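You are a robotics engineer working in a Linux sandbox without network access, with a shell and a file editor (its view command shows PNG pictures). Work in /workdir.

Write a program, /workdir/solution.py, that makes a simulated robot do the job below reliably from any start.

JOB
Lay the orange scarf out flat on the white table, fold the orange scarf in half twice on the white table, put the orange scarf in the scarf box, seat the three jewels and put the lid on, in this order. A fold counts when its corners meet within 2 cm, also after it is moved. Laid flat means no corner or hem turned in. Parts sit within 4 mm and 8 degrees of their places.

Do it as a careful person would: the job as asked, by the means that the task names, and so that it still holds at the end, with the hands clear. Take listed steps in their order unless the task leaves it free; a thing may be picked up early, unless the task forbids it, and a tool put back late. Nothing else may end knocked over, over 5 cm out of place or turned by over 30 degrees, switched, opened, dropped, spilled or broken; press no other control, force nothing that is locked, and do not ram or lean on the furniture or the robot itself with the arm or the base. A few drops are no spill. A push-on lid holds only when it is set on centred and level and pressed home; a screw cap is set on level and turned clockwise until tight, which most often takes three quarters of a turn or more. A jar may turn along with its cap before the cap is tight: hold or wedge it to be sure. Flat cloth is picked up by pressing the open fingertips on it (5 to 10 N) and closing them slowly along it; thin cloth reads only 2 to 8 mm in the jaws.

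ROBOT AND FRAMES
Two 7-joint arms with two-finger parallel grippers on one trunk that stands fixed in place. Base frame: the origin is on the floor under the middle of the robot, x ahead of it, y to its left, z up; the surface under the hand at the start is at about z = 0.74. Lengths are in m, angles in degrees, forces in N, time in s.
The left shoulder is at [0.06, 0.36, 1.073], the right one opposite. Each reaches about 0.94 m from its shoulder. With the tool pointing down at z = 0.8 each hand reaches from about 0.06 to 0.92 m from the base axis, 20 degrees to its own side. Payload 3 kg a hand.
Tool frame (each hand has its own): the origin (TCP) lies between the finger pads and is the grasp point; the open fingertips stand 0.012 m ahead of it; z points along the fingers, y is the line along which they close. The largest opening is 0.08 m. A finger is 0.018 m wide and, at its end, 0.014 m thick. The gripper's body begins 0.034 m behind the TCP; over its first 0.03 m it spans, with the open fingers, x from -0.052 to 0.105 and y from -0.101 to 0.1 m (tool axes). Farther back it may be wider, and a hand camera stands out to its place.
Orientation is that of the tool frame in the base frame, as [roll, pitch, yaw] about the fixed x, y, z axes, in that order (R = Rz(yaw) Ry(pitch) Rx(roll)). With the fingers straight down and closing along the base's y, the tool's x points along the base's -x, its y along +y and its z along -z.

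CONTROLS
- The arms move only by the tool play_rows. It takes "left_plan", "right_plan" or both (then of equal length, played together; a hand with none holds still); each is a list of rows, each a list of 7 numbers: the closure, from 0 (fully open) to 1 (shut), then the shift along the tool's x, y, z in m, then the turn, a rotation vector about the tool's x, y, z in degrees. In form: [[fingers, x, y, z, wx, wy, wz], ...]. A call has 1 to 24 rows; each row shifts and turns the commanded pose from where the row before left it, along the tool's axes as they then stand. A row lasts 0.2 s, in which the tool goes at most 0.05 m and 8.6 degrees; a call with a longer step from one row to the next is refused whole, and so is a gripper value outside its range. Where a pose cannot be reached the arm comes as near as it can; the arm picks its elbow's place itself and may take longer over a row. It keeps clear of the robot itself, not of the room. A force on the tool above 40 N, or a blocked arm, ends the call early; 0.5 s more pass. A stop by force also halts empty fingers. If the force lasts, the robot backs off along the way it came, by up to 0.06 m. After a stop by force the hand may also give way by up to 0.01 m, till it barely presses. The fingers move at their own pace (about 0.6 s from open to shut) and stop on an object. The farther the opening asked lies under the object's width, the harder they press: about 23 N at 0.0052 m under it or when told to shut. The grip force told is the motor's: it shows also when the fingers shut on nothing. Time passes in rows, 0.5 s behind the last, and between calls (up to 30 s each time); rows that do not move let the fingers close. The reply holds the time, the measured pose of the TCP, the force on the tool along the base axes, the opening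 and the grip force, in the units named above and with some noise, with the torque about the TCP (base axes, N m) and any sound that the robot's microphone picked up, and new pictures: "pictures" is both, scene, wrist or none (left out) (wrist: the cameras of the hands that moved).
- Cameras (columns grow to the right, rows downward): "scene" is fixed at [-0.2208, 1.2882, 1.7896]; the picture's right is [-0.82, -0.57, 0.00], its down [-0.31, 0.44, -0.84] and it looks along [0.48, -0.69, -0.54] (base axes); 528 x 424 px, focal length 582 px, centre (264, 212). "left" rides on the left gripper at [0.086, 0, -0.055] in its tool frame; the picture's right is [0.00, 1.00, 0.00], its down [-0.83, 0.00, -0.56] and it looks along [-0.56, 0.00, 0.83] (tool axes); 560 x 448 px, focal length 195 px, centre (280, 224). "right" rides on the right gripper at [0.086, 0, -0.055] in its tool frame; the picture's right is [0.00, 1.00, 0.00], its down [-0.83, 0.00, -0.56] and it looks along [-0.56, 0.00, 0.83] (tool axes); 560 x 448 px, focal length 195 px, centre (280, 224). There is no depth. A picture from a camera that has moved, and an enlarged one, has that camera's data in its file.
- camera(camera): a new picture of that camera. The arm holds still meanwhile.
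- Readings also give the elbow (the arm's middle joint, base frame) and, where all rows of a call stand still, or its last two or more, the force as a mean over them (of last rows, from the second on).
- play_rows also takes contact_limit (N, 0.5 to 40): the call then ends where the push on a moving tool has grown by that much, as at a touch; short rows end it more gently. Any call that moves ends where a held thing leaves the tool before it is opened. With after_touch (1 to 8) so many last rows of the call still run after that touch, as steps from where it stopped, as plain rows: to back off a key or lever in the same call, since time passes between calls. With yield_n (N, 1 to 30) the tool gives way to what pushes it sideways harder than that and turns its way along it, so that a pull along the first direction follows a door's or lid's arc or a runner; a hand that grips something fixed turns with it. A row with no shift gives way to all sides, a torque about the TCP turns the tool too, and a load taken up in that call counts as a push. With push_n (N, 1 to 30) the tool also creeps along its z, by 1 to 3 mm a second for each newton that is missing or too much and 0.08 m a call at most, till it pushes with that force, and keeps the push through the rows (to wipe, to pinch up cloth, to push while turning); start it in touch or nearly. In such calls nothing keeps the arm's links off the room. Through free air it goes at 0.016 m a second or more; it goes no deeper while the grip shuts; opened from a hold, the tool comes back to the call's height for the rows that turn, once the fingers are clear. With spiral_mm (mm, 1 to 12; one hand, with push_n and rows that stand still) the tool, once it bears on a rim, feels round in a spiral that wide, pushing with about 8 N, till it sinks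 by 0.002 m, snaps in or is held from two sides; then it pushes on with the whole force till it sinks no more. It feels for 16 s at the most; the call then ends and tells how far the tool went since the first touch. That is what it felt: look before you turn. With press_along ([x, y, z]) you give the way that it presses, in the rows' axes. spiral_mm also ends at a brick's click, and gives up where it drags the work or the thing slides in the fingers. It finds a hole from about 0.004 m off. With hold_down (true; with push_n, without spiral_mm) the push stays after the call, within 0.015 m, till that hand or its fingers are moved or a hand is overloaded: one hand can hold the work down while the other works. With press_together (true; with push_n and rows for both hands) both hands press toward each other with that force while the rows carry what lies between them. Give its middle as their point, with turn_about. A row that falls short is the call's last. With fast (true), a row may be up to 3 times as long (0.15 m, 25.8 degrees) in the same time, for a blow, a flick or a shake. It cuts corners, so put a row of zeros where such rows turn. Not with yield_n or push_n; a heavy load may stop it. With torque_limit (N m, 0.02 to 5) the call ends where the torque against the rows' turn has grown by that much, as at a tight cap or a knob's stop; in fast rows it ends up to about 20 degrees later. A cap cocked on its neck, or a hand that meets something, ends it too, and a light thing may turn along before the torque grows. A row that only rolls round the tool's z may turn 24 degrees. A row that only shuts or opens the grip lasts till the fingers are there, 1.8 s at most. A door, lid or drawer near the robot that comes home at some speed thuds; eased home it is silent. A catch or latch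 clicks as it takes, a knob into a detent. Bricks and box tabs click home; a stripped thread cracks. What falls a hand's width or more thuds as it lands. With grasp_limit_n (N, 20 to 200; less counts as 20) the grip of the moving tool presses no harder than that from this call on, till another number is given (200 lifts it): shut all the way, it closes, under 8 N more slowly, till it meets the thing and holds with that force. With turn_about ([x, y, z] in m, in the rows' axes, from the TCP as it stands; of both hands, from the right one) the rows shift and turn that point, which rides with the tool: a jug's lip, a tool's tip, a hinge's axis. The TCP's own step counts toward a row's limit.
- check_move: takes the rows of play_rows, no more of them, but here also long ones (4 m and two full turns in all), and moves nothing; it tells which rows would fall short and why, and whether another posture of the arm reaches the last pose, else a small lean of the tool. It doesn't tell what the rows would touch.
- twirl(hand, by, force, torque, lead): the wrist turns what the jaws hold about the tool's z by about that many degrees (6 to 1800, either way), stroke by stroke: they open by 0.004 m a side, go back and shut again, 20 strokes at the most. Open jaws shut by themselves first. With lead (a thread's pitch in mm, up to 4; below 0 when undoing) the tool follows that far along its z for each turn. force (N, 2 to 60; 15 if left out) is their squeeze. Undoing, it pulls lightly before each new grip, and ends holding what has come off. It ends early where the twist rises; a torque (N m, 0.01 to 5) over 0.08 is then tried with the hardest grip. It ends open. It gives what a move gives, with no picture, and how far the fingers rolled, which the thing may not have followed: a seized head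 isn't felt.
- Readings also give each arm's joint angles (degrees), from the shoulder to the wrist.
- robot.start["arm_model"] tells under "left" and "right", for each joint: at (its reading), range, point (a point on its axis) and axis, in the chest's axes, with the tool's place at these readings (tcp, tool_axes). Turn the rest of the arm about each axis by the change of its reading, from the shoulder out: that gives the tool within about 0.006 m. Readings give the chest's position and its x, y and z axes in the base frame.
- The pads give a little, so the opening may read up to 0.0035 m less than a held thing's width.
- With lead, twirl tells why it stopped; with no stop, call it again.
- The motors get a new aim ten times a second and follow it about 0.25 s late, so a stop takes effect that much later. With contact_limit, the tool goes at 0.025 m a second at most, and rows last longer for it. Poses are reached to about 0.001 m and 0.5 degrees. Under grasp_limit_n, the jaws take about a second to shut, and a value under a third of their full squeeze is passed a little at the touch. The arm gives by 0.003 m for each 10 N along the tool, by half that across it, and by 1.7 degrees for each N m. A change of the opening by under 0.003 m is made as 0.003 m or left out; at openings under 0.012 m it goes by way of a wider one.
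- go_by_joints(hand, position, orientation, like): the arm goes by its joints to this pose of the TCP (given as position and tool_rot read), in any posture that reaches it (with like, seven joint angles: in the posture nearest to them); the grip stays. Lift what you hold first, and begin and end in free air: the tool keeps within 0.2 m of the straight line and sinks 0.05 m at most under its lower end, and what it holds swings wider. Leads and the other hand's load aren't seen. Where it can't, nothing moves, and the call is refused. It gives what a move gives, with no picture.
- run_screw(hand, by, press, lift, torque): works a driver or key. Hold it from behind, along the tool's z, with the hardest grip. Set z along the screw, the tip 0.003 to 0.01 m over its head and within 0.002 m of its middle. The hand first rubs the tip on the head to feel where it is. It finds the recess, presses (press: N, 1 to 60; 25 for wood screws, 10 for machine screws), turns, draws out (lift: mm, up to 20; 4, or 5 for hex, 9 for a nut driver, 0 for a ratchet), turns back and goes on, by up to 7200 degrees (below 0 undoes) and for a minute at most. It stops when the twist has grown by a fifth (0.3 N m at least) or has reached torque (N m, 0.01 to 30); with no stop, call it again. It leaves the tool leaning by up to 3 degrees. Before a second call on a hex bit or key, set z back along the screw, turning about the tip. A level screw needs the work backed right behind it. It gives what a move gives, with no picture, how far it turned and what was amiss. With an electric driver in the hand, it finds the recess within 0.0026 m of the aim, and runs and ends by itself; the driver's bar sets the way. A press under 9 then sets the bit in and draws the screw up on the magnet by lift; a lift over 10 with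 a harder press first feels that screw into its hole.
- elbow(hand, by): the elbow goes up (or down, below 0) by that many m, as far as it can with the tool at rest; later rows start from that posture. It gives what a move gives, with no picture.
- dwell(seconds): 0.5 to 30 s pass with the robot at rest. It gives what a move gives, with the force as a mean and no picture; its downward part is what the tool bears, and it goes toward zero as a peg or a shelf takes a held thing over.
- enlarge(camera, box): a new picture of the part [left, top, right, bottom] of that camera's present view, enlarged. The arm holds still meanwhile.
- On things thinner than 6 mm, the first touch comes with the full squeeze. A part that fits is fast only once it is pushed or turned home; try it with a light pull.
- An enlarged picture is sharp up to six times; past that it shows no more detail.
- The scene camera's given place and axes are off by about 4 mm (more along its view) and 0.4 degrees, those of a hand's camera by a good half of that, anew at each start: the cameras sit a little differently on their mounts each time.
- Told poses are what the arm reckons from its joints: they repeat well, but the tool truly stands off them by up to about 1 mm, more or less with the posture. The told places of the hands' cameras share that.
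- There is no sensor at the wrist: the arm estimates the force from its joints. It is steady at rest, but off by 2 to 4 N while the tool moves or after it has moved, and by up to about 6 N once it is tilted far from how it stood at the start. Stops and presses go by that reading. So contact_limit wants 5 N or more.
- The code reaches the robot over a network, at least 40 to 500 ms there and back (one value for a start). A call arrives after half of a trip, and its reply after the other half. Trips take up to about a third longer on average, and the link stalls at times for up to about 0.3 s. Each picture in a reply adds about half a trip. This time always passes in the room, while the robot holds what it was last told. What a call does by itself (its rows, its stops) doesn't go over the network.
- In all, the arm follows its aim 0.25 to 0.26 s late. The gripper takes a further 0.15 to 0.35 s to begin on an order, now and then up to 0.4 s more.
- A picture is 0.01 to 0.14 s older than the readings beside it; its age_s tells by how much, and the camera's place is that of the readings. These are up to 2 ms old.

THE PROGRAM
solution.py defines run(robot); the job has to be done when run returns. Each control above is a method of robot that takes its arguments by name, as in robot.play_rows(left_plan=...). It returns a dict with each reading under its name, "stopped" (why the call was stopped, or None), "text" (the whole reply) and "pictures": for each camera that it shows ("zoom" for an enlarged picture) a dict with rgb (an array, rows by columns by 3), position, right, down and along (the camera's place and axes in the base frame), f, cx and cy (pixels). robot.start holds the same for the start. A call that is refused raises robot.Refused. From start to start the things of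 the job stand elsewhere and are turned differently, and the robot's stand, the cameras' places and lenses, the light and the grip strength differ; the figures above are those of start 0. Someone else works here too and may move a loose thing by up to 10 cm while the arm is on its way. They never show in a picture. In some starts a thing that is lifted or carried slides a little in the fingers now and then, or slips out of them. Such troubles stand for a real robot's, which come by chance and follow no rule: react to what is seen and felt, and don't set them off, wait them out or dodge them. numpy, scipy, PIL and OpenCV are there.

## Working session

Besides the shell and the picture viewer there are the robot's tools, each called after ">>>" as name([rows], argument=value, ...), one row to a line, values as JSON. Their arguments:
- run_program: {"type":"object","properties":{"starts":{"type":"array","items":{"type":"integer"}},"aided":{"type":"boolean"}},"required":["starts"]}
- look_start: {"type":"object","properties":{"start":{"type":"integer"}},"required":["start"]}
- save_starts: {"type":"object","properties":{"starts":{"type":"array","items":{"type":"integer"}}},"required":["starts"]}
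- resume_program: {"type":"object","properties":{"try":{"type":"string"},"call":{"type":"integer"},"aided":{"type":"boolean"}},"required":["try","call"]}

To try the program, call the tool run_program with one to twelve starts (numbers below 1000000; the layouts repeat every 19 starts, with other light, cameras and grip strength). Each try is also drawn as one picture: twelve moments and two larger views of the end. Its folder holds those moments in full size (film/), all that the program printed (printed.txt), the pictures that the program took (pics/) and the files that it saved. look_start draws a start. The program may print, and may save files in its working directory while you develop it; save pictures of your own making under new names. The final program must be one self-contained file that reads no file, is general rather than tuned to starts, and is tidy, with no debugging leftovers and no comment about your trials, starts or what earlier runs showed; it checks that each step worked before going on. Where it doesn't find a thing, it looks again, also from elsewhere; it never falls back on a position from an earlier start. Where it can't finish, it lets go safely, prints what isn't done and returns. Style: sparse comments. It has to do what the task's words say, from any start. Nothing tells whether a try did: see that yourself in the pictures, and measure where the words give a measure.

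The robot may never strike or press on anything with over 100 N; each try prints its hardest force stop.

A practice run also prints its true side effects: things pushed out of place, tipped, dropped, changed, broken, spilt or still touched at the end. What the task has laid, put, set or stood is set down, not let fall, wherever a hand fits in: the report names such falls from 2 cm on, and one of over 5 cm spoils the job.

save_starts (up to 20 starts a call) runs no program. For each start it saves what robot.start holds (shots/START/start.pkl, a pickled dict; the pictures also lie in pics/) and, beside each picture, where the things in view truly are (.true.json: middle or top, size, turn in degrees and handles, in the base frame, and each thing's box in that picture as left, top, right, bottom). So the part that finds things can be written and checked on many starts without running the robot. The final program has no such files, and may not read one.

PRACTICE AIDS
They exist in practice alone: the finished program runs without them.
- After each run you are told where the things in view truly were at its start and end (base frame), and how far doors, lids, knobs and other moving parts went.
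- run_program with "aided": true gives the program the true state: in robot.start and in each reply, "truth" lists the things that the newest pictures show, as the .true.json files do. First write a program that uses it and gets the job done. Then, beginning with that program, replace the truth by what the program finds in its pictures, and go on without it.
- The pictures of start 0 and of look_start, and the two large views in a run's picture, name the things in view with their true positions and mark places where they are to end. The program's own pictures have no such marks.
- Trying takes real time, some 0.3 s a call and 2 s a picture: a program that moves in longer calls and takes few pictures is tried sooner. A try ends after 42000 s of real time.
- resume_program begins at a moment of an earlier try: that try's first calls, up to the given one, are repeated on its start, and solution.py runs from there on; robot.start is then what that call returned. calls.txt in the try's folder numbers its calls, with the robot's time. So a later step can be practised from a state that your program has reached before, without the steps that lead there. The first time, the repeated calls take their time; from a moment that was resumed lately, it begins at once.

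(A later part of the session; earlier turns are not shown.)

```bash
cd /workdir && cat src/d_scarf.py
```

```text
# ---------------------------------------------------------------- the scarf

class Scarf:
    """Spreads, folds and packs the scarf."""

    HIGH = 1.38
    INSET = 0.016
    NEAR_LEFT, NEAR_RIGHT, FAR_RIGHT = (-1, 1), (-1, -1), (1, -1)

    def __init__(self, rig, bench):
        self.rig, self.bench = rig, bench

    @property
    def post(self):
        return np.array([self.bench.edge + 0.17, self.bench.work.xy[1]])

    def holds(self, hand):
        return 0.0006 < self.rig.width[hand] < 0.02 and self.rig.gap[hand] < 0.001

    def watch(self, y=None):
        """The scarf on the table, seen from above."""
        rig, edge = self.rig, self.bench.edge
        y = self.post[1] if y is None else y
        rig.park('right')
        for _ in range(2):
            rig.travel('left', (edge + 0.12, max(y, -0.2)), 1.13, 0, gap=OPEN)
            grid = Frame((edge + 0.255, y)).grid((0.5, 0.8), 0.001)
            points = grid[cloth_mask(rig.look('left').sample(raised(grid, TABLE + 0.002)), 0.001)]
            if len(points) < 3000:
                raise Trouble('the scarf is not where it was')
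            y, before = points[:, 1].mean(), y
            if abs(y - before) < 0.1:
                break
        sheet = Sheet(points)
        D.cloth('watch', sheet.size, sheet.area, sheet.frame.yaw, np.array(list(sheet.missing.values())), [int(sheet.square_at(k)) for k in sheet.corner])  #D
        return sheet

    def pinch(self, spots, gap, force, layers=1):
        """Presses open fingers on the cloth, closes them along it and lifts it a little."""
        rig = self.rig
        rig.play({hand: dict(spot, z=0.82, gap=gap) for hand, spot in spots.items()},
                 {**{hand: dict(z=TABLE + TIP + 0.016) for hand in spots}, 'step': 0.03},
                 {**{hand: dict(z=TABLE + TIP + 0.001 * layers) for hand in spots}, 'step': 0.007})
        shut = {hand: dict(gap=0) for hand in spots}
        if rig.play({**{hand: {} for hand in spots}, 'rows': 3}, {**shut, 'rows': 8}, push_n=force):
            rig.play(shut, {'rows': 2}, grasp_limit_n=200)
        rig.play({**{hand: dict(z=TABLE + TIP + 0.025) for hand in spots}, 'step': 0.012}, {'rows': 1}, grasp_limit_n=200)
        rig.look(next(iter(spots)), (140, 150, 420, 374)); D.cloth('pinched', {h: rig.width[h] for h in spots})  #D
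        return all(self.holds(hand) for hand in spots)

    def drop(self, *hands, gap=0.056):
        self.rig.play({hand: dict(gap=gap) for hand in hands}, {'rows': 3}, grasp_limit_n=200)
        self.rig.play({hand: dict(z=max(0.86, self.rig.pose[hand][2])) for hand in hands})

    def both(self, width, x, z, step=0.045, **more):
        """A leg for the two hands side by side, x ahead of the table's edge."""
        return {'step': step, **{hand: dict(xy=(self.bench.edge + x, self.post[1] + SIDE[hand] * width / 2), z=z, **more)
                                 for hand in HANDS}}

    def pick_up(self, sheet, attempt):
        """Lifts the scarf with the left hand by the sharpest tip of its outline."""
        tips = cv2.convexHull(sheet.points.astype(np.float32))[:, 0]
        options = []
        for tip in sorted(tips, key=lambda tip: sharpness(sheet.points, tip, 0.06)):
            inward = unit(sheet.points[span(sheet.points, tip) < 0.05].mean(0) - tip)
            xy = tip + 0.02 * inward
            yaw = nearest(heading(inward), easy_yaw('left', xy), 180)
            if (reaches('left', xy) and self.bench.finger_room(xy, yaw, 0.06, 'scarf') > 0.003
                    and all(span(xy, other['xy']) > 0.04 for other in options)):
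                options.append(dict(xy=xy, yaw=yaw))
        if not options:
            raise Trouble('no part of the scarf can be pinched')
        spot = options[attempt % len(options)]
        D.log('tip', spot['xy'], spot['yaw'])  #D
        if not self.pinch({'left': spot}, 0.06, 7, 3):
            self.drop('left')
            raise Trouble('the scarf was not pinched')
        self.rig.play({'left': dict(z=0.95), 'step': 0.03}, {'left': dict(xy=self.post, z=1.3)})

    def viewpoint(self, holder, turn=0):
        yaw = (90 - turn) * SIDE[holder]
        return dict(xy=self.post - 0.255 * toward(yaw), z=self.HIGH - 0.26, yaw=yaw, lean=75, roll=0, gap=OPEN)

    def side_view(self, holder):
        view = self.rig.look(OTHER[holder])
        return view, *hanging_outline(view, self.rig.pose[holder][:3])

    def snatch(self, hand, point):
        """Takes a point of the hanging scarf from the side."""
        yaw = -90 * SIDE[hand]
        self.rig.play({hand: dict(xy=point[:2] - 0.1 * toward(yaw), z=point[2], yaw=yaw, lean=85)},
                      {hand: dict(xy=point[:2]), 'step': 0.025})
        self.rig.play({hand: dict(gap=0), 'rows': 4}, {'rows': 3}, grasp_limit_n=200)
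        self.rig.look(hand, (140, 150, 420, 374)); D.cloth('snatch', hand, point, self.rig.width[hand])  #D
        if not self.holds(hand):
            self.rig.play({hand: dict(gap=OPEN)}, {hand: dict(xy=point[:2] - 0.15 * toward(yaw))})
        return self.holds(hand)

    def take_lowest(self, holder, view, low):
        """Has the free hand take the lowest point, which is a corner; tells whether it did."""
        taker = OTHER[holder]
        self.rig.play({taker: self.viewpoint(holder, 35)})
        second, _, _, again = self.side_view(holder)
        rays = np.array([unit(low - view.origin), unit(again - second.origin)])
        lengths = np.linalg.lstsq(rays.T * (1, -1), second.origin - view.origin, rcond=None)[0]
        tip = (view.origin + lengths[0] * rays[0] + second.origin + lengths[1] * rays[1]) / 2
        if span(tip, self.post) > 0.1:
            tip = low
        if not self.snatch(taker, tip + (0, 0.004 * SIDE[holder], 0.014)):
            return False
        self.rig.play({hand: dict(xy=self.post + (0, 0.11 * SIDE[hand]), z=1.3, yaw=-90 * SIDE[hand], lean=0) for hand in HANDS})
        return True

    def take_side_corner(self, holder):
        """Turns the hanging scarf before the other hand, which then takes the highest step of its outline."""
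        rig = self.rig
        middle = easy_yaw(holder, self.post)
        steps = []
        for turn in np.arange(-75, 76, 30) * np.sign(middle - rig.pose[holder][3]):
            rig.play({holder: dict(yaw=middle + turn)}, {'rows': 2})
            _, depths, spread, _ = self.side_view(holder)
            steps += [(turn + 90 * side, depth, radius, size) for side, depth, radius, size in shoulders(depths, spread)]
        D.cloth('steps', *[np.round([s[0], s[1] * 1000, s[2] * 1000, s[3] * 1000]).astype(int).tolist() for s in steps])  #D
        steps = [step for step in steps if step[3] > 0.009]
        if not steps:
            return 0
        turn, depth, radius, size = max(steps, key=lambda step: min(step[3], 0.022) - 0.35 * step[1])
        rig.play({holder: dict(yaw=middle + np.clip(turn, -145, 145))}, {'rows': 3})
        rig.look(OTHER[holder]); D.cloth('facing', turn, depth, radius, size)  #D
        reach = radius + TIP - np.clip(size, 0.014, 0.02)
        return depth * self.snatch(OTHER[holder], raised(self.post - (0, SIDE[holder] * reach), self.HIGH - depth + 0.012))

    def stretch(self, width):
        """Draws the hands apart till the scarf is taut, and tells how far apart they are then."""
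        rig = self.rig
        rig.play(self.both(width, 0.17, 1.18, lean=0), {'rows': 2})
        rig.play(self.both(0.39, 0.17, 1.18, 0.005), contact_limit=6)
        width = span(rig.pose['left'], rig.pose['right'])
        rig.play(self.both(width - 0.012, 0.17, 1.18))
        rig.look('left', (0, 0, 560, 448)); D.cloth('taut', width, dict(rig.width))  #D
        return width

    def take_two_corners(self):
        """Passes the hanging scarf from hand to hand till they hold the two ends of a hem."""
        rig = self.rig
        holder, passes = 'left', 0
        for _ in range(9):
            taker = OTHER[holder]
            rig.play({holder: dict(xy=self.post, z=self.HIGH), taker: self.viewpoint(holder)}, {'rows': 6})
            if not self.holds(holder):
                raise Trouble('the scarf slipped from the fingers')
            view, _, _, low = self.side_view(holder)
            D.cloth('hang', holder, self.HIGH - low[2])  #D
            if passes == 0 or (self.HIGH - low[2] < 0.43 and passes % 3):
                if not self.take_lowest(holder, view, low):
                    continue
            else:
                depth = self.take_side_corner(holder)
                if not depth:
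                    passes = 0 if passes >= 3 else 3
                    continue
                width = self.stretch(np.clip(depth - 0.02, 0.24, 0.29))
                if 0.3 < width < 0.38 and all(map(self.holds, HANDS)):
                    return width - 0.008
                rig.play(self.both(0.24, 0.17, 1.3))
            if self.holds(taker):
                holder, passes = taker, passes + 1
            rig.play({OTHER[holder]: dict(gap=OPEN)}, {'rows': 3}, grasp_limit_n=200)
        raise Trouble('two corners of the scarf were not found')

    def spread_over_edge(self, width):
        """Lets the scarf hang before the table and draws it over the edge onto the top."""
        self.rig.play(self.both(width, -0.03, 1.15), self.both(width, -0.03, 0.95), self.both(width, 0.17, 0.79, 0.025),
                      self.both(width, 0.355, 0.775, 0.025), self.both(width, 0.375, 0.757, 0.01))
        self.rig.play({hand: dict(gap=0.032) for hand in HANDS}, {'rows': 3}, self.both(width, 0.385, 0.8, 0.015),
                      self.both(width, 0.385, 0.88))

    def take_near_corners(self, sheet):
        left, right = sheet.corner[self.NEAR_LEFT], sheet.corner[self.NEAR_RIGHT]
        yaw = heading(left - right) - 90
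        spots = {hand: dict(xy=Frame(corner, yaw).at(self.INSET, -self.INSET * SIDE[hand]), yaw=yaw - 90 * SIDE[hand], lean=0)
                 for hand, corner in zip(HANDS, (left, right))}
        self.rig.play({hand: dict(spot, z=0.9) for hand, spot in spots.items()})
        if not self.pinch(spots, 0.044, 7):
            self.drop(*HANDS)
            raise Trouble('a corner of the scarf was not pinched')
        self.rig.play({hand: dict(z=0.95) for hand in HANDS})
        return span(left, right) - 2 * self.INSET

    def spread_from_afar(self, width):
        """Lets the scarf hang from its near hem and lays it down again toward the robot."""
        far = 0.82 - self.bench.edge
        self.rig.play(self.both(width, 0.2, 1.14), self.both(width, far, 1.11), {'rows': 3}, self.both(width, far - 0.08, 1.05, 0.025),
                      self.both(width, 0.13, 0.82, 0.03), self.both(width, 0.055, 0.775, 0.02))
        self.drop(*HANDS)

    def lay_flat(self):
        """Works on the scarf till it lies flat in the work area."""
        bench = self.bench
        sheet = self.watch(bench.cloth[:, 1].mean() if len(bench.cloth) else None)
        for attempt in range(6):
            if sheet.matches(SCARF, 0.011, 0.013):
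                return sheet
            hem = span(sheet.corner[self.NEAR_LEFT], sheet.corner[self.NEAR_RIGHT])
            if abs(hem - SCARF) < 0.018 and sheet.square_at(self.NEAR_LEFT) and sheet.square_at(self.NEAR_RIGHT):
                self.spread_from_afar(self.take_near_corners(sheet))
            else:
                self.pick_up(sheet, 0)
                bench.held['left'] = ('scarf', 0, 0)
                if len(bench.jewels) < len(WIDTH) or bench.in_the_way():
                    self.rig.go('left', xy=(bench.edge + 0.17, 0.45), z=1.36)
                    bench.clear_with_right()
                    self.rig.park('right')
                del bench.held['left']
                if D.mode == 'B':  #D
                    self.rig.go('left', xy=(bench.edge - 0.08, 0.2), z=1.3); self.rig.go('left', z=0.85); self.drop('left'); return None  #D
                self.spread_over_edge(self.take_two_corners())
            sheet = self.watch()
        raise Trouble('the scarf did not come to lie flat')

    def seen_corner(self, hand, guess, direction):
        """The scarf's outermost point in a direction, near a guess, as one hand's camera sees it."""
        view = self.rig.look(hand, around=raised(guess, TABLE), radius=0.07)
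        grid = Frame(guess).grid((0.14, 0.14), 0.001)
        points = grid[cloth_mask(view.sample(raised(grid, TABLE + 0.002)), 0.001)]
        if len(points) < 500:
            raise Trouble('a corner of the scarf was not seen')
        return points[np.argmax(points @ direction)]

    def double_over(self, width, lean):
        """Draws the lower half of the hanging scarf onto the table and lays the upper half back over it."""
        rig, edge = self.rig, self.bench.edge
        start = self.both(width, -0.03, 1.1, lean=lean, roll=0)
        for hand in HANDS:
            start[hand]['yaw'] = -90 * SIDE[hand]
        rig.play(start, self.both(width, -0.03, 1.0), self.both(width, 0.15, 0.85, 0.03), self.both(width, 0.355, 0.8, 0.03),
                 self.both(width, 0.315, 0.845, 0.025), self.both(width, 0.235, 0.865, 0.025))
        hem = {hand: self.seen_corner(hand, (edge + 0.06, rig.pose[hand][1]), (-1, SIDE[hand])) for hand in HANDS}
        D.cloth('hem', hem['left'], hem['right'], dict(rig.width))  #D
        target = Frame((hem['left'] + hem['right']) / 2, heading(hem['left'] - hem['right']) - 90)
        rig.play(*[{'step': step, **{hand: dict(xy=target.at(ahead, SIDE[hand] * width / 2), z=z) for hand in HANDS}}
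                   for ahead, z, step in ((0.11, 0.84, 0.025), (0.06, 0.81, 0.02), (0.022, 0.775, 0.015))])
        self.drop(*HANDS)

    def first_fold(self, sheet):
        self.double_over(self.take_near_corners(sheet), 0)
        sheet = self.watch()
        if not sheet.matches((SCARF / 2, SCARF), 0.013, 0.02):
            raise Trouble('the first fold is not true')
        return sheet

    def second_fold(self, sheet):
        rig = self.rig
        width = sheet.size[0] - 2 * self.INSET - 0.002
        force, roll = ((12, 2), (10, 3), (14, 0), (14, 2))[D.start % 4]
        for attempt in range(3):
            yaw = sheet.frame.yaw
            near = dict(xy=Frame(sheet.corner[self.NEAR_RIGHT], yaw).at(self.INSET, 0.015), yaw=yaw, roll=roll)
            rig.play({'left': dict(near, z=0.9)})
            D.log('two-layer', force, roll)  #D
            if self.pinch({'left': near}, 0.046, force, 2) and rig.width['left'] > 0.0022:
                break
            rig.go('left', z=TABLE + TIP + 0.012)
            self.drop('left')
            sheet = self.watch()
            force, roll = ((14, 3), (16, 1.5))[attempt % 2]
        else:
            raise Trouble('the two layers were not pinched')
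        guess = sheet.corner[self.FAR_RIGHT]
        rig.play({'left': dict(z=0.79, lean=42, roll=0),
                  'right': dict(xy=guess + (0.04, -0.03), z=0.9, yaw=180 + yaw, lean=10)})
        corner = self.seen_corner('right', guess, (1, -1))
        D.cloth('crease', corner)  #D
        far = dict(xy=Frame(corner, yaw).at(-self.INSET, 0.016))
        rig.play({'right': dict(xy=far['xy'] + (0.02, 0), z=0.83)})
        if not self.pinch({'right': far}, 0.046, 10, 2):
            raise Trouble('the crease was not pinched')
        middle = np.array([self.bench.edge + 0.13, self.post[1]])
        legs = [{hand: dict(z=0.86, lean=lean) for hand, lean in zip(HANDS, (32, 16))}]
        for turn in np.linspace(0, 90, 7):
            legs.append({hand: dict(xy=middle - SIDE[hand] * width / 2 * toward(-turn), z=1.12, lean=22,
                                    yaw=90 - 90 * SIDE[hand] - turn) for hand in HANDS})
        rig.play(*legs)
        self.double_over(width, 20)
        sheet = self.watch()
        if not sheet.matches(SCARF / 2, 0.02, 0.03):
            raise Trouble('the second fold is not true')
        return sheet

    def pack(self, sheet):
        rig, box = self.rig, self.bench.box
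        inside = Frame(box.at(*INSIDE), box.yaw)
        out = sheet.frame.yaw + 135
        yaw = out - 90 - 180 * (out - 90 > 0)
        force, roll = ((14, 3), (14, 5), (18, 2))[D.start % 3]
        spot = dict(xy=sheet.corner[self.NEAR_LEFT] - 0.022 * toward(out), yaw=yaw, roll=roll)
        D.log('four-layer', force, roll, yaw)  #D
        rig.play({'left': dict(spot, z=0.9)})
        self.pinch({'left': spot}, 0.056, force, 4)
        if D.start % 2:
            way = min((box.yaw + 45, box.yaw + 135), key=lambda a: abs(nearest(a, out) - out))
        else:
            way = min(box.yaw + np.array([45, 135, 225, 315]), key=lambda a: abs(nearest(a, 80) - 80))
        yaw = nearest(yaw + way - out, easy_yaw('left', inside.xy))
        at = lambda ahead, z, step=0.02, **more: {'left': dict(xy=inside.xy + ahead * toward(way), z=z, **more), 'step': step}
        if D.start % 2:
            rig.play({'left': dict(z=1.06, roll=0), 'step': 0.03}, at(-0.135, 1.06, 0.04, yaw=yaw), {'rows': 5}, at(-0.135, 0.985))
        else:
            rig.play({'left': dict(z=0.8, roll=0), 'step': 0.02}, at(-0.26, 0.81, yaw=yaw), at(-0.14, 0.83), at(-0.04, 0.83))
        rig.look('left', (0, 0, 560, 448)); D.cloth('over', way)  #D
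        rig.play(at(0.06, 0.8), at(0.095, 0.772, 0.012))
        rig.look('left', (0, 0, 560, 448)); D.cloth('in')  #D
        self.drop('left', gap=0.03)
        self.bench.measure('left', box, BOX_SIZE, BOX_TOP, nearest(box.yaw, 0, 90))
        D.cloth('packed')  #D


def run(robot):
    D.mode = 'B' if D.var == 5 else 'A'  #D
    rig = Rig(robot)
    bench = Bench(rig)
    scarf = Scarf(rig, bench)
    try:
        bench.survey()
        bench.choose_work_area()
        bench.clear_with_left()
        sheet = scarf.lay_flat()
        if sheet:
            scarf.pack(scarf.second_fold(scarf.first_fold(sheet)))
            return
        bench.survey()
        bench.calibrate()
        for name in WIDTH:
            bench.seat(name)
        bench.close_box()
    except Trouble as trouble:
        import traceback; D.log('TROUBLE', trouble, [f.name for f in traceback.extract_tb(sys.exc_info()[2])], {h: p.round(3).tolist() for h, p in rig.pose.items()})  #D
```

>>> run_program(starts=[0,1,2,3,6,7,10,11,95,99,102,105], aided=true)

```text
start 0: the program ran to its end; ended at 9 s after 9 calls; force stops 0; side effects: none; picture: runs/013_start0/film.png
truly, at the start (base frame, m): orange scarf middle [0.652, 0.003, 0.756], its own corners [[0.654, 0.109, 0.741], [0.726, 0.046, 0.741], [0.629, -0.033, 0.773], [0.673, 0.074, 0.767]], 25% lying open; white table top [0.685, 0.04, 0.74], turned 0.0 degrees; scarf box inside top [0.602, 0.358, 0.744], turned -65.0 degrees; scarf box middle [0.614, 0.333, 0.763], turned -155.0 degrees; scarf box lid middle [0.762, -0.361, 0.761], turned 109.0 degrees; scarf ring middle [0.499, -0.017, 0.752], turned -67.0 degrees; round brooch middle [0.484, -0.106, 0.749], turned -86.0 degrees; square brooch middle [0.507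, -0.329, 0.749], turned 110.0 degrees
truly, at the end (base frame, m): orange scarf middle [0.652, 0.003, 0.756], its own corners [[0.654, 0.109, 0.741], [0.726, 0.046, 0.741], [0.629, -0.033, 0.773], [0.673, 0.074, 0.767]], 25% lying open; white table top [0.685, 0.04, 0.74], turned 0.0 degrees; scarf box inside top [0.602, 0.358, 0.744], turned -65.0 degrees; scarf box middle [0.614, 0.333, 0.763], turned -155.0 degrees; scarf box lid middle [0.762, -0.361, 0.761], turned 109.0 degrees; scarf ring middle [0.51, 0.04, 0.752], turned -68.0 degrees; round brooch middle [0.484, -0.106, 0.749], turned -86.0 degrees; square brooch middle [0.507, -0.329, 0.749], turned 110.0 degrees

start 1: the program ran to its end; ended at 46 s after 25 calls; force stops 1, the hardest at 40 N; side effects: scarf clip is still touched; picture: runs/013_start1/film.png
truly, at the start (base frame, m): orange scarf middle [0.543, 0.06, 0.764], its own corners [[0.542, 0.173, 0.741], [0.622, 0.086, 0.741], [0.506, 0.031, 0.765], [0.564, 0.115, 0.782]], 19% lying open; white table top [0.635, 0.09, 0.74], turned 0.0 degrees; scarf box inside top [0.688, 0.38, 0.744], turned -8.0 degrees; scarf box middle [0.716, 0.376, 0.763], turned -98.0 degrees; scarf box lid middle [0.68, -0.291, 0.761], turned -72.0 degrees; scarf ring middle [0.416, 0.143, 0.752], turned 15.0 degrees; round brooch middle [0.462, -0.359, 0.749], turned -123.0 degrees; square brooch middle [0.429, 0.007, 0.749], turned 51.0 degrees
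truly, at the end (base frame, m): orange scarf middle [0.543, 0.06, 0.764], its own corners [[0.542, 0.173, 0.741], [0.622, 0.086, 0.741], [0.506, 0.031, 0.765], [0.564, 0.115, 0.782]], 19% lying open; white table top [0.635, 0.09, 0.74], turned 0.0 degrees; scarf box inside top [0.688, 0.38, 0.744], turned -8.0 degrees; scarf box middle [0.716, 0.376, 0.763], turned -98.0 degrees; scarf box lid middle [0.68, -0.291, 0.761], turned -72.0 degrees; scarf ring middle [0.443, 0.478, 0.752], turned 22.0 degrees; round brooch middle [0.462, -0.359, 0.749], turned -123.0 degrees; square brooch middle [0.439, 0.476, 0.773], turned 52.0 degrees

start 2: the program ran to its end; ended at 68 s after 36 calls; force stops 0; side effects: gift scarf is still touched; picture: runs/013_start2/film.png
truly, at the start (base frame, m): orange scarf middle [0.553, 0.088, 0.762], its own corners [[0.536, 0.191, 0.741], [0.618, 0.127, 0.741], [0.529, 0.06, 0.761], [0.563, 0.158, 0.783]], 20% lying open; white table top [0.635, 0.09, 0.74], turned 0.0 degrees; scarf box inside top [0.71, 0.357, 0.744], turned 139.0 degrees; scarf box middle [0.689, 0.376, 0.763], turned 49.0 degrees; scarf box lid middle [0.732, -0.268, 0.761], turned 92.0 degrees; scarf ring middle [0.54, -0.116, 0.752], turned -127.0 degrees; round brooch middle [0.49, -0.31, 0.749], turned -172.0 degrees; square brooch middle [0.463, -0.427, 0.749], turned 36.0 degrees
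truly, at the end (base frame, m): orange scarf middle [0.554, 0.425, 1.18], its own corners [[0.543, 0.449, 1.355], [0.58, 0.429, 1.12], [0.583, 0.429, 0.941], [0.487, 0.452, 1.113]], 7% lying open; white table top [0.635, 0.09, 0.74], turned 0.0 degrees; scarf box inside top [0.71, 0.357, 0.744], turned 139.0 degrees; scarf box middle [0.689, 0.376, 0.763], turned 49.0 degrees; scarf box lid middle [0.713, -0.349, 0.761], turned 91.0 degrees; scarf ring middle [0.44, 0.474, 0.752], turned -128.0 degrees; round brooch middle [0.49, -0.31, 0.749], turned -172.0 degrees; square brooch middle [0.463, -0.427, 0.749], turned 36.0 degrees

start 3: the program ran to its end; ended at 18 s after 12 calls; force stops 0; side effects: none; picture: runs/013_start3/film.png
truly, at the start (base frame, m): orange scarf middle [0.571, 0.078, 0.762], its own corners [[0.575, 0.215, 0.741], [0.647, 0.096, 0.741], [0.532, 0.054, 0.784], [0.6, 0.14, 0.762]], 20% lying open; white table top [0.635, 0.04, 0.74], turned 0.0 degrees; scarf box inside top [0.702, 0.424, 0.744], turned -102.0 degrees; scarf box middle [0.696, 0.397, 0.763], turned 168.0 degrees; scarf box lid middle [0.733, -0.389, 0.761], turned 85.0 degrees; scarf ring middle [0.629, -0.106, 0.752], turned -32.0 degrees; round brooch middle [0.599, -0.174, 0.749], turned -112.0 degrees; square brooch middle [0.44, -0.221, 0.749], turned -44.0 degrees
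truly, at the end (base frame, m): orange scarf middle [0.571, 0.078, 0.762], its own corners [[0.575, 0.215, 0.741], [0.647, 0.096, 0.741], [0.532, 0.054, 0.784], [0.6, 0.14, 0.762]], 20% lying open; white table top [0.635, 0.04, 0.74], turned 0.0 degrees; scarf box inside top [0.702, 0.424, 0.744], turned -102.0 degrees; scarf box middle [0.696, 0.397, 0.763], turned 168.0 degrees; scarf box lid middle [0.733, -0.389, 0.761], turned 85.0 degrees; scarf ring middle [0.632, -0.104, 0.752], turned -34.0 degrees; round brooch middle [0.599, -0.174, 0.749], turned -112.0 degrees; square brooch middle [0.44, -0.221, 0.749], turned -44.0 degrees; leaflet middle [1.007, 0.04, 0.923], turned -90.0 degrees

start 6: the program ran to its end; ended at 48 s after 31 calls; force stops 0; side effects: none; picture: runs/013_start6/film.png
truly, at the start (base frame, m): orange scarf middle [0.591, 0.027, 0.761], its own corners [[0.593, 0.132, 0.742], [0.668, 0.067, 0.741], [0.482, -0.017, 0.741], [0.601, 0.079, 0.789]], 21% lying open; white table top [0.635, 0.04, 0.74], turned 0.0 degrees; scarf box inside top [0.626, 0.367, 0.744], turned 91.0 degrees; scarf box middle [0.626, 0.395, 0.763], turned 1.0 degrees; scarf box lid middle [0.66, -0.38, 0.761], turned -145.0 degrees; scarf ring middle [0.507, 0.072, 0.752], turned -174.0 degrees; round brooch middle [0.579, -0.145, 0.749], turned 126.0 degrees; square brooch middle [0.471, -0.164, 0.749], turned -178.0 degrees
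truly, at the end (base frame, m): orange scarf middle [0.59, 0.027, 0.761], its own corners [[0.593, 0.132, 0.742], [0.668, 0.067, 0.741], [0.482, -0.017, 0.741], [0.601, 0.078, 0.789]], 21% lying open; white table top [0.635, 0.04, 0.74], turned 0.0 degrees; scarf box inside top [0.626, 0.367, 0.744], turned 91.0 degrees; scarf box middle [0.626, 0.395, 0.763], turned 1.0 degrees; scarf box lid middle [0.66, -0.38, 0.761], turned -145.0 degrees; scarf ring middle [0.437, 0.499, 0.752], turned -175.0 degrees; round brooch middle [0.438, 0.501, 0.773], turned 127.0 degrees; square brooch middle [0.471, -0.164, 0.749], turned -178.0 degrees

start 7: the program ran to its end; ended at 64 s after 35 calls; force stops 0; side effects: gift scarf is still touched; picture: runs/013_start7/film.png
truly, at the start (base frame, m): orange scarf middle [0.616, 0.0, 0.763], its own corners [[0.624, 0.125, 0.741], [0.702, 0.049, 0.741], [0.566, -0.035, 0.75], [0.618, 0.042, 0.793]], 20% lying open; white table top [0.685, 0.04, 0.74], turned 0.0 degrees; scarf box inside top [0.66, 0.328, 0.744], turned 23.0 degrees; scarf box middle [0.686, 0.339, 0.763], turned -67.0 degrees; scarf box lid middle [0.763, -0.255, 0.761], turned 80.0 degrees; scarf ring middle [0.782, 0.023, 0.752], turned -125.0 degrees; round brooch middle [0.515, -0.177, 0.749], turned -75.0 degrees; square brooch middle [0.475, -0.343, 0.749], turned -76.0 degrees
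truly, at the end (base frame, m): orange scarf middle [0.603, 0.468, 1.197], its own corners [[0.609, 0.513, 0.983], [0.641, 0.466, 1.066], [0.579, 0.49, 1.324], [0.595, 0.496, 1.178]], 10% lying open; white table top [0.685, 0.04, 0.74], turned 0.0 degrees; scarf box inside top [0.66, 0.328, 0.744], turned 23.0 degrees; scarf box middle [0.686, 0.339, 0.763], turned -67.0 degrees; scarf box lid middle [0.761, -0.254, 0.761], turned 80.0 degrees; scarf ring middle [0.782, 0.023, 0.752], turned -125.0 degrees; round brooch middle [0.489, 0.458, 0.749], turned -74.0 degrees; square brooch middle [0.475, -0.343, 0.749], turned -76.0 degrees; leaflet middle [1.057, 0.04, 0.923], turned -90.0 degrees

start 10: the program ran to its end; ended at 172 s after 89 calls; force stops 0; side effects: gift scarf is still touched; picture: runs/013_start10/film.png
truly, at the start (base frame, m): orange scarf middle [0.601, -0.034, 0.759], its own corners [[0.602, 0.106, 0.741], [0.679, 0.024, 0.741], [0.535, -0.069, 0.743], [0.608, 0.03, 0.794]], 21% lying open; white table top [0.635, 0.04, 0.74], turned 0.0 degrees; scarf box inside top [0.737, 0.391, 0.744], turned 117.0 degrees; scarf box middle [0.725, 0.416, 0.763], turned 27.0 degrees; scarf box lid middle [0.684, -0.374, 0.761], turned -30.0 degrees; scarf ring middle [0.432, -0.225, 0.752], turned 99.0 degrees; round brooch middle [0.475, -0.143, 0.749], turned 83.0 degrees; square brooch middle [0.445, -0.373, 0.749], turned -102.0 degrees
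truly, at the end (base frame, m): orange scarf middle [0.54, 0.036, 1.155], its own corners [[0.533, 0.055, 0.927], [0.564, -0.008, 1.1], [0.553, 0.011, 1.4], [0.578, -0.015, 1.057]], 8% lying open; white table top [0.635, 0.04, 0.74], turned 0.0 degrees; scarf box inside top [0.737, 0.391, 0.744], turned 117.0 degrees; scarf box middle [0.725, 0.416, 0.763], turned 27.0 degrees; scarf box lid middle [0.684, -0.374, 0.761], turned -30.0 degrees; scarf ring middle [0.432, -0.225, 0.752], turned 99.0 degrees; round brooch middle [0.441, 0.517, 0.749], turned 173.0 degrees; square brooch middle [0.445, -0.373, 0.749], turned -102.0 degrees

start 11: the program ran to its end; ended at 22 s after 15 calls; force stops 0; side effects: none; picture: runs/013_start11/film.png
truly, at the start (base frame, m): orange scarf middle [0.616, 0.0, 0.763], its own corners [[0.624, 0.125, 0.741], [0.702, 0.049, 0.741], [0.566, -0.035, 0.75], [0.618, 0.042, 0.793]], 20% lying open; white table top [0.685, 0.04, 0.74], turned 0.0 degrees; scarf box inside top [0.755, 0.299, 0.744], turned 159.0 degrees; scarf box middle [0.729, 0.309, 0.763], turned 69.0 degrees; scarf box lid middle [0.637, -0.392, 0.761], turned 172.0 degrees; scarf ring middle [0.507, -0.147, 0.752], turned -154.0 degrees; round brooch middle [0.461, -0.45, 0.749], turned -79.0 degrees; square brooch middle [0.46, -0.202, 0.749], turned 79.0 degrees
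truly, at the end (base frame, m): orange scarf middle [0.616, 0.0, 0.763], its own corners [[0.624, 0.125, 0.741], [0.702, 0.049, 0.741], [0.566, -0.035, 0.75], [0.618, 0.042, 0.793]], 20% lying open; white table top [0.685, 0.04, 0.74], turned 0.0 degrees; scarf box inside top [0.755, 0.299, 0.744], turned 159.0 degrees; scarf box middle [0.729, 0.309, 0.763], turned 69.0 degrees; scarf box lid middle [0.637, -0.392, 0.761], turned 172.0 degrees; scarf ring middle [0.507, -0.147, 0.752], turned -154.0 degrees; round brooch middle [0.461, -0.45, 0.749], turned -79.0 degrees; square brooch middle [0.46, -0.202, 0.749], turned 79.0 degrees

start 95: the program ran to its end; ended at 10 s after 9 calls; force stops 0; side effects: none; picture: runs/013_start95/film.png
truly, at the start (base frame, m): orange scarf middle [0.652, 0.003, 0.756], its own corners [[0.654, 0.109, 0.741], [0.726, 0.046, 0.741], [0.629, -0.033, 0.773], [0.673, 0.074, 0.767]], 25% lying open; white table top [0.685, 0.04, 0.74], turned 0.0 degrees; scarf box inside top [0.602, 0.358, 0.744], turned -65.0 degrees; scarf box middle [0.614, 0.333, 0.763], turned -155.0 degrees; scarf box lid middle [0.762, -0.361, 0.761], turned 109.0 degrees; scarf ring middle [0.499, -0.017, 0.752], turned -67.0 degrees; round brooch middle [0.484, -0.106, 0.749], turned -86.0 degrees; square brooch middle [0.507, -0.329, 0.749], turned 110.0 degrees
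truly, at the end (base frame, m): orange scarf middle [0.652, 0.003, 0.756], its own corners [[0.654, 0.109, 0.741], [0.726, 0.046, 0.741], [0.629, -0.033, 0.773], [0.673, 0.074, 0.767]], 25% lying open; white table top [0.685, 0.04, 0.74], turned 0.0 degrees; scarf box inside top [0.602, 0.358, 0.744], turned -65.0 degrees; scarf box middle [0.614, 0.333, 0.763], turned -155.0 degrees; scarf box lid middle [0.762, -0.361, 0.761], turned 109.0 degrees; scarf ring middle [0.499, -0.017, 0.752], turned -67.0 degrees; round brooch middle [0.484, -0.106, 0.749], turned -86.0 degrees; square brooch middle [0.507, -0.329, 0.749], turned 110.0 degrees

start 99: the program ran to its end; ended at 18 s after 15 calls; force stops 0; side effects: none; picture: runs/013_start99/film.png
truly, at the start (base frame, m): orange scarf middle [0.623, -0.068, 0.763], its own corners [[0.599, 0.03, 0.741], [0.697, -0.021, 0.741], [0.637, -0.115, 0.763], [0.63, -0.011, 0.787]], 21% lying open; white table top [0.635, -0.06, 0.74], turned 0.0 degrees; scarf box inside top [0.694, 0.276, 0.744], turned 84.0 degrees; scarf box middle [0.697, 0.304, 0.763], turned -6.0 degrees; scarf box lid middle [0.673, -0.494, 0.761], turned -119.0 degrees; round brooch middle [0.414, -0.364, 0.749], turned -45.0 degrees; square brooch middle [0.525, -0.24, 0.749], turned -16.0 degrees
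truly, at the end (base frame, m): orange scarf middle [0.623, -0.068, 0.763], its own corners [[0.599, 0.03, 0.741], [0.697, -0.021, 0.741], [0.637, -0.115, 0.763], [0.63, -0.011, 0.787]], 21% lying open; white table top [0.635, -0.06, 0.74], turned 0.0 degrees; scarf box inside top [0.694, 0.276, 0.744], turned 84.0 degrees; scarf box middle [0.697, 0.304, 0.763], turned -6.0 degrees; scarf box lid middle [0.673, -0.494, 0.761], turned -119.0 degrees; scarf ring middle [0.643, -0.179, 0.752], turned -106.0 degrees; round brooch middle [0.414, -0.364, 0.749], turned -45.0 degrees; square brooch middle [0.525, -0.24, 0.749], turned -16.0 degrees

start 102: the program ran to its end; ended at 23 s after 15 calls; force stops 0; side effects: none; picture: runs/013_start102/film.png
truly, at the start (base frame, m): orange scarf middle [0.616, 0.0, 0.763], its own corners [[0.624, 0.125, 0.741], [0.702, 0.049, 0.741], [0.566, -0.035, 0.75], [0.618, 0.042, 0.793]], 20% lying open; white table top [0.685, 0.04, 0.74], turned 0.0 degrees; scarf box inside top [0.66, 0.328, 0.744], turned 23.0 degrees; scarf box middle [0.686, 0.339, 0.763], turned -67.0 degrees; scarf box lid middle [0.763, -0.255, 0.761], turned 80.0 degrees; scarf ring middle [0.782, 0.023, 0.752], turned -125.0 degrees; round brooch middle [0.515, -0.177, 0.749], turned -75.0 degrees; square brooch middle [0.475, -0.343, 0.749], turned -76.0 degrees
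truly, at the end (base frame, m): orange scarf middle [0.616, 0.0, 0.763], its own corners [[0.624, 0.125, 0.741], [0.702, 0.049, 0.741], [0.566, -0.035, 0.75], [0.618, 0.042, 0.793]], 20% lying open; white table top [0.685, 0.04, 0.74], turned 0.0 degrees; scarf box inside top [0.66, 0.328, 0.744], turned 23.0 degrees; scarf box middle [0.686, 0.339, 0.763], turned -67.0 degrees; scarf box lid middle [0.763, -0.255, 0.761], turned 80.0 degrees; scarf ring middle [0.782, 0.023, 0.752], turned -125.0 degrees; round brooch middle [0.515, -0.177, 0.749], turned -75.0 degrees; square brooch middle [0.475, -0.343, 0.749], turned -76.0 degrees

start 105: the program ran to its end; ended at 85 s after 48 calls; force stops 0; side effects: gift scarf on the floor; picture: runs/013_start105/film.png
truly, at the start (base frame, m): orange scarf middle [0.601, -0.034, 0.759], its own corners [[0.602, 0.106, 0.741], [0.679, 0.024, 0.741], [0.535, -0.069, 0.743], [0.608, 0.03, 0.794]], 21% lying open; white table top [0.635, 0.04, 0.74], turned 0.0 degrees; scarf box inside top [0.737, 0.391, 0.744], turned 117.0 degrees; scarf box middle [0.725, 0.416, 0.763], turned 27.0 degrees; scarf box lid middle [0.684, -0.374, 0.761], turned -30.0 degrees; scarf ring middle [0.432, -0.225, 0.752], turned 99.0 degrees; round brooch middle [0.475, -0.143, 0.749], turned 83.0 degrees; square brooch middle [0.445, -0.373, 0.749], turned -102.0 degrees
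truly, at the end (base frame, m): orange scarf middle [0.307, 0.165, 0.018], its own corners [[0.31, 0.115, 0.014], [0.286, 0.236, 0.001], [0.373, 0.161, 0.005], [0.174, 0.135, 0.012]], 18% lying open; white table top [0.635, 0.04, 0.74], turned 0.0 degrees; scarf box inside top [0.737, 0.391, 0.744], turned 117.0 degrees; scarf box middle [0.725, 0.416, 0.763], turned 27.0 degrees; scarf box lid middle [0.684, -0.374, 0.761], turned -30.0 degrees; scarf ring middle [0.613, 0.059, 0.752], turned 72.0 degrees; round brooch middle [0.438, 0.513, 0.749], turned 173.0 degrees; square brooch middle [0.445, -0.373, 0.749], turned -102.0 degrees; leaflet middle [1.007, 0.04, 0.923], turned -90.0 degrees
```

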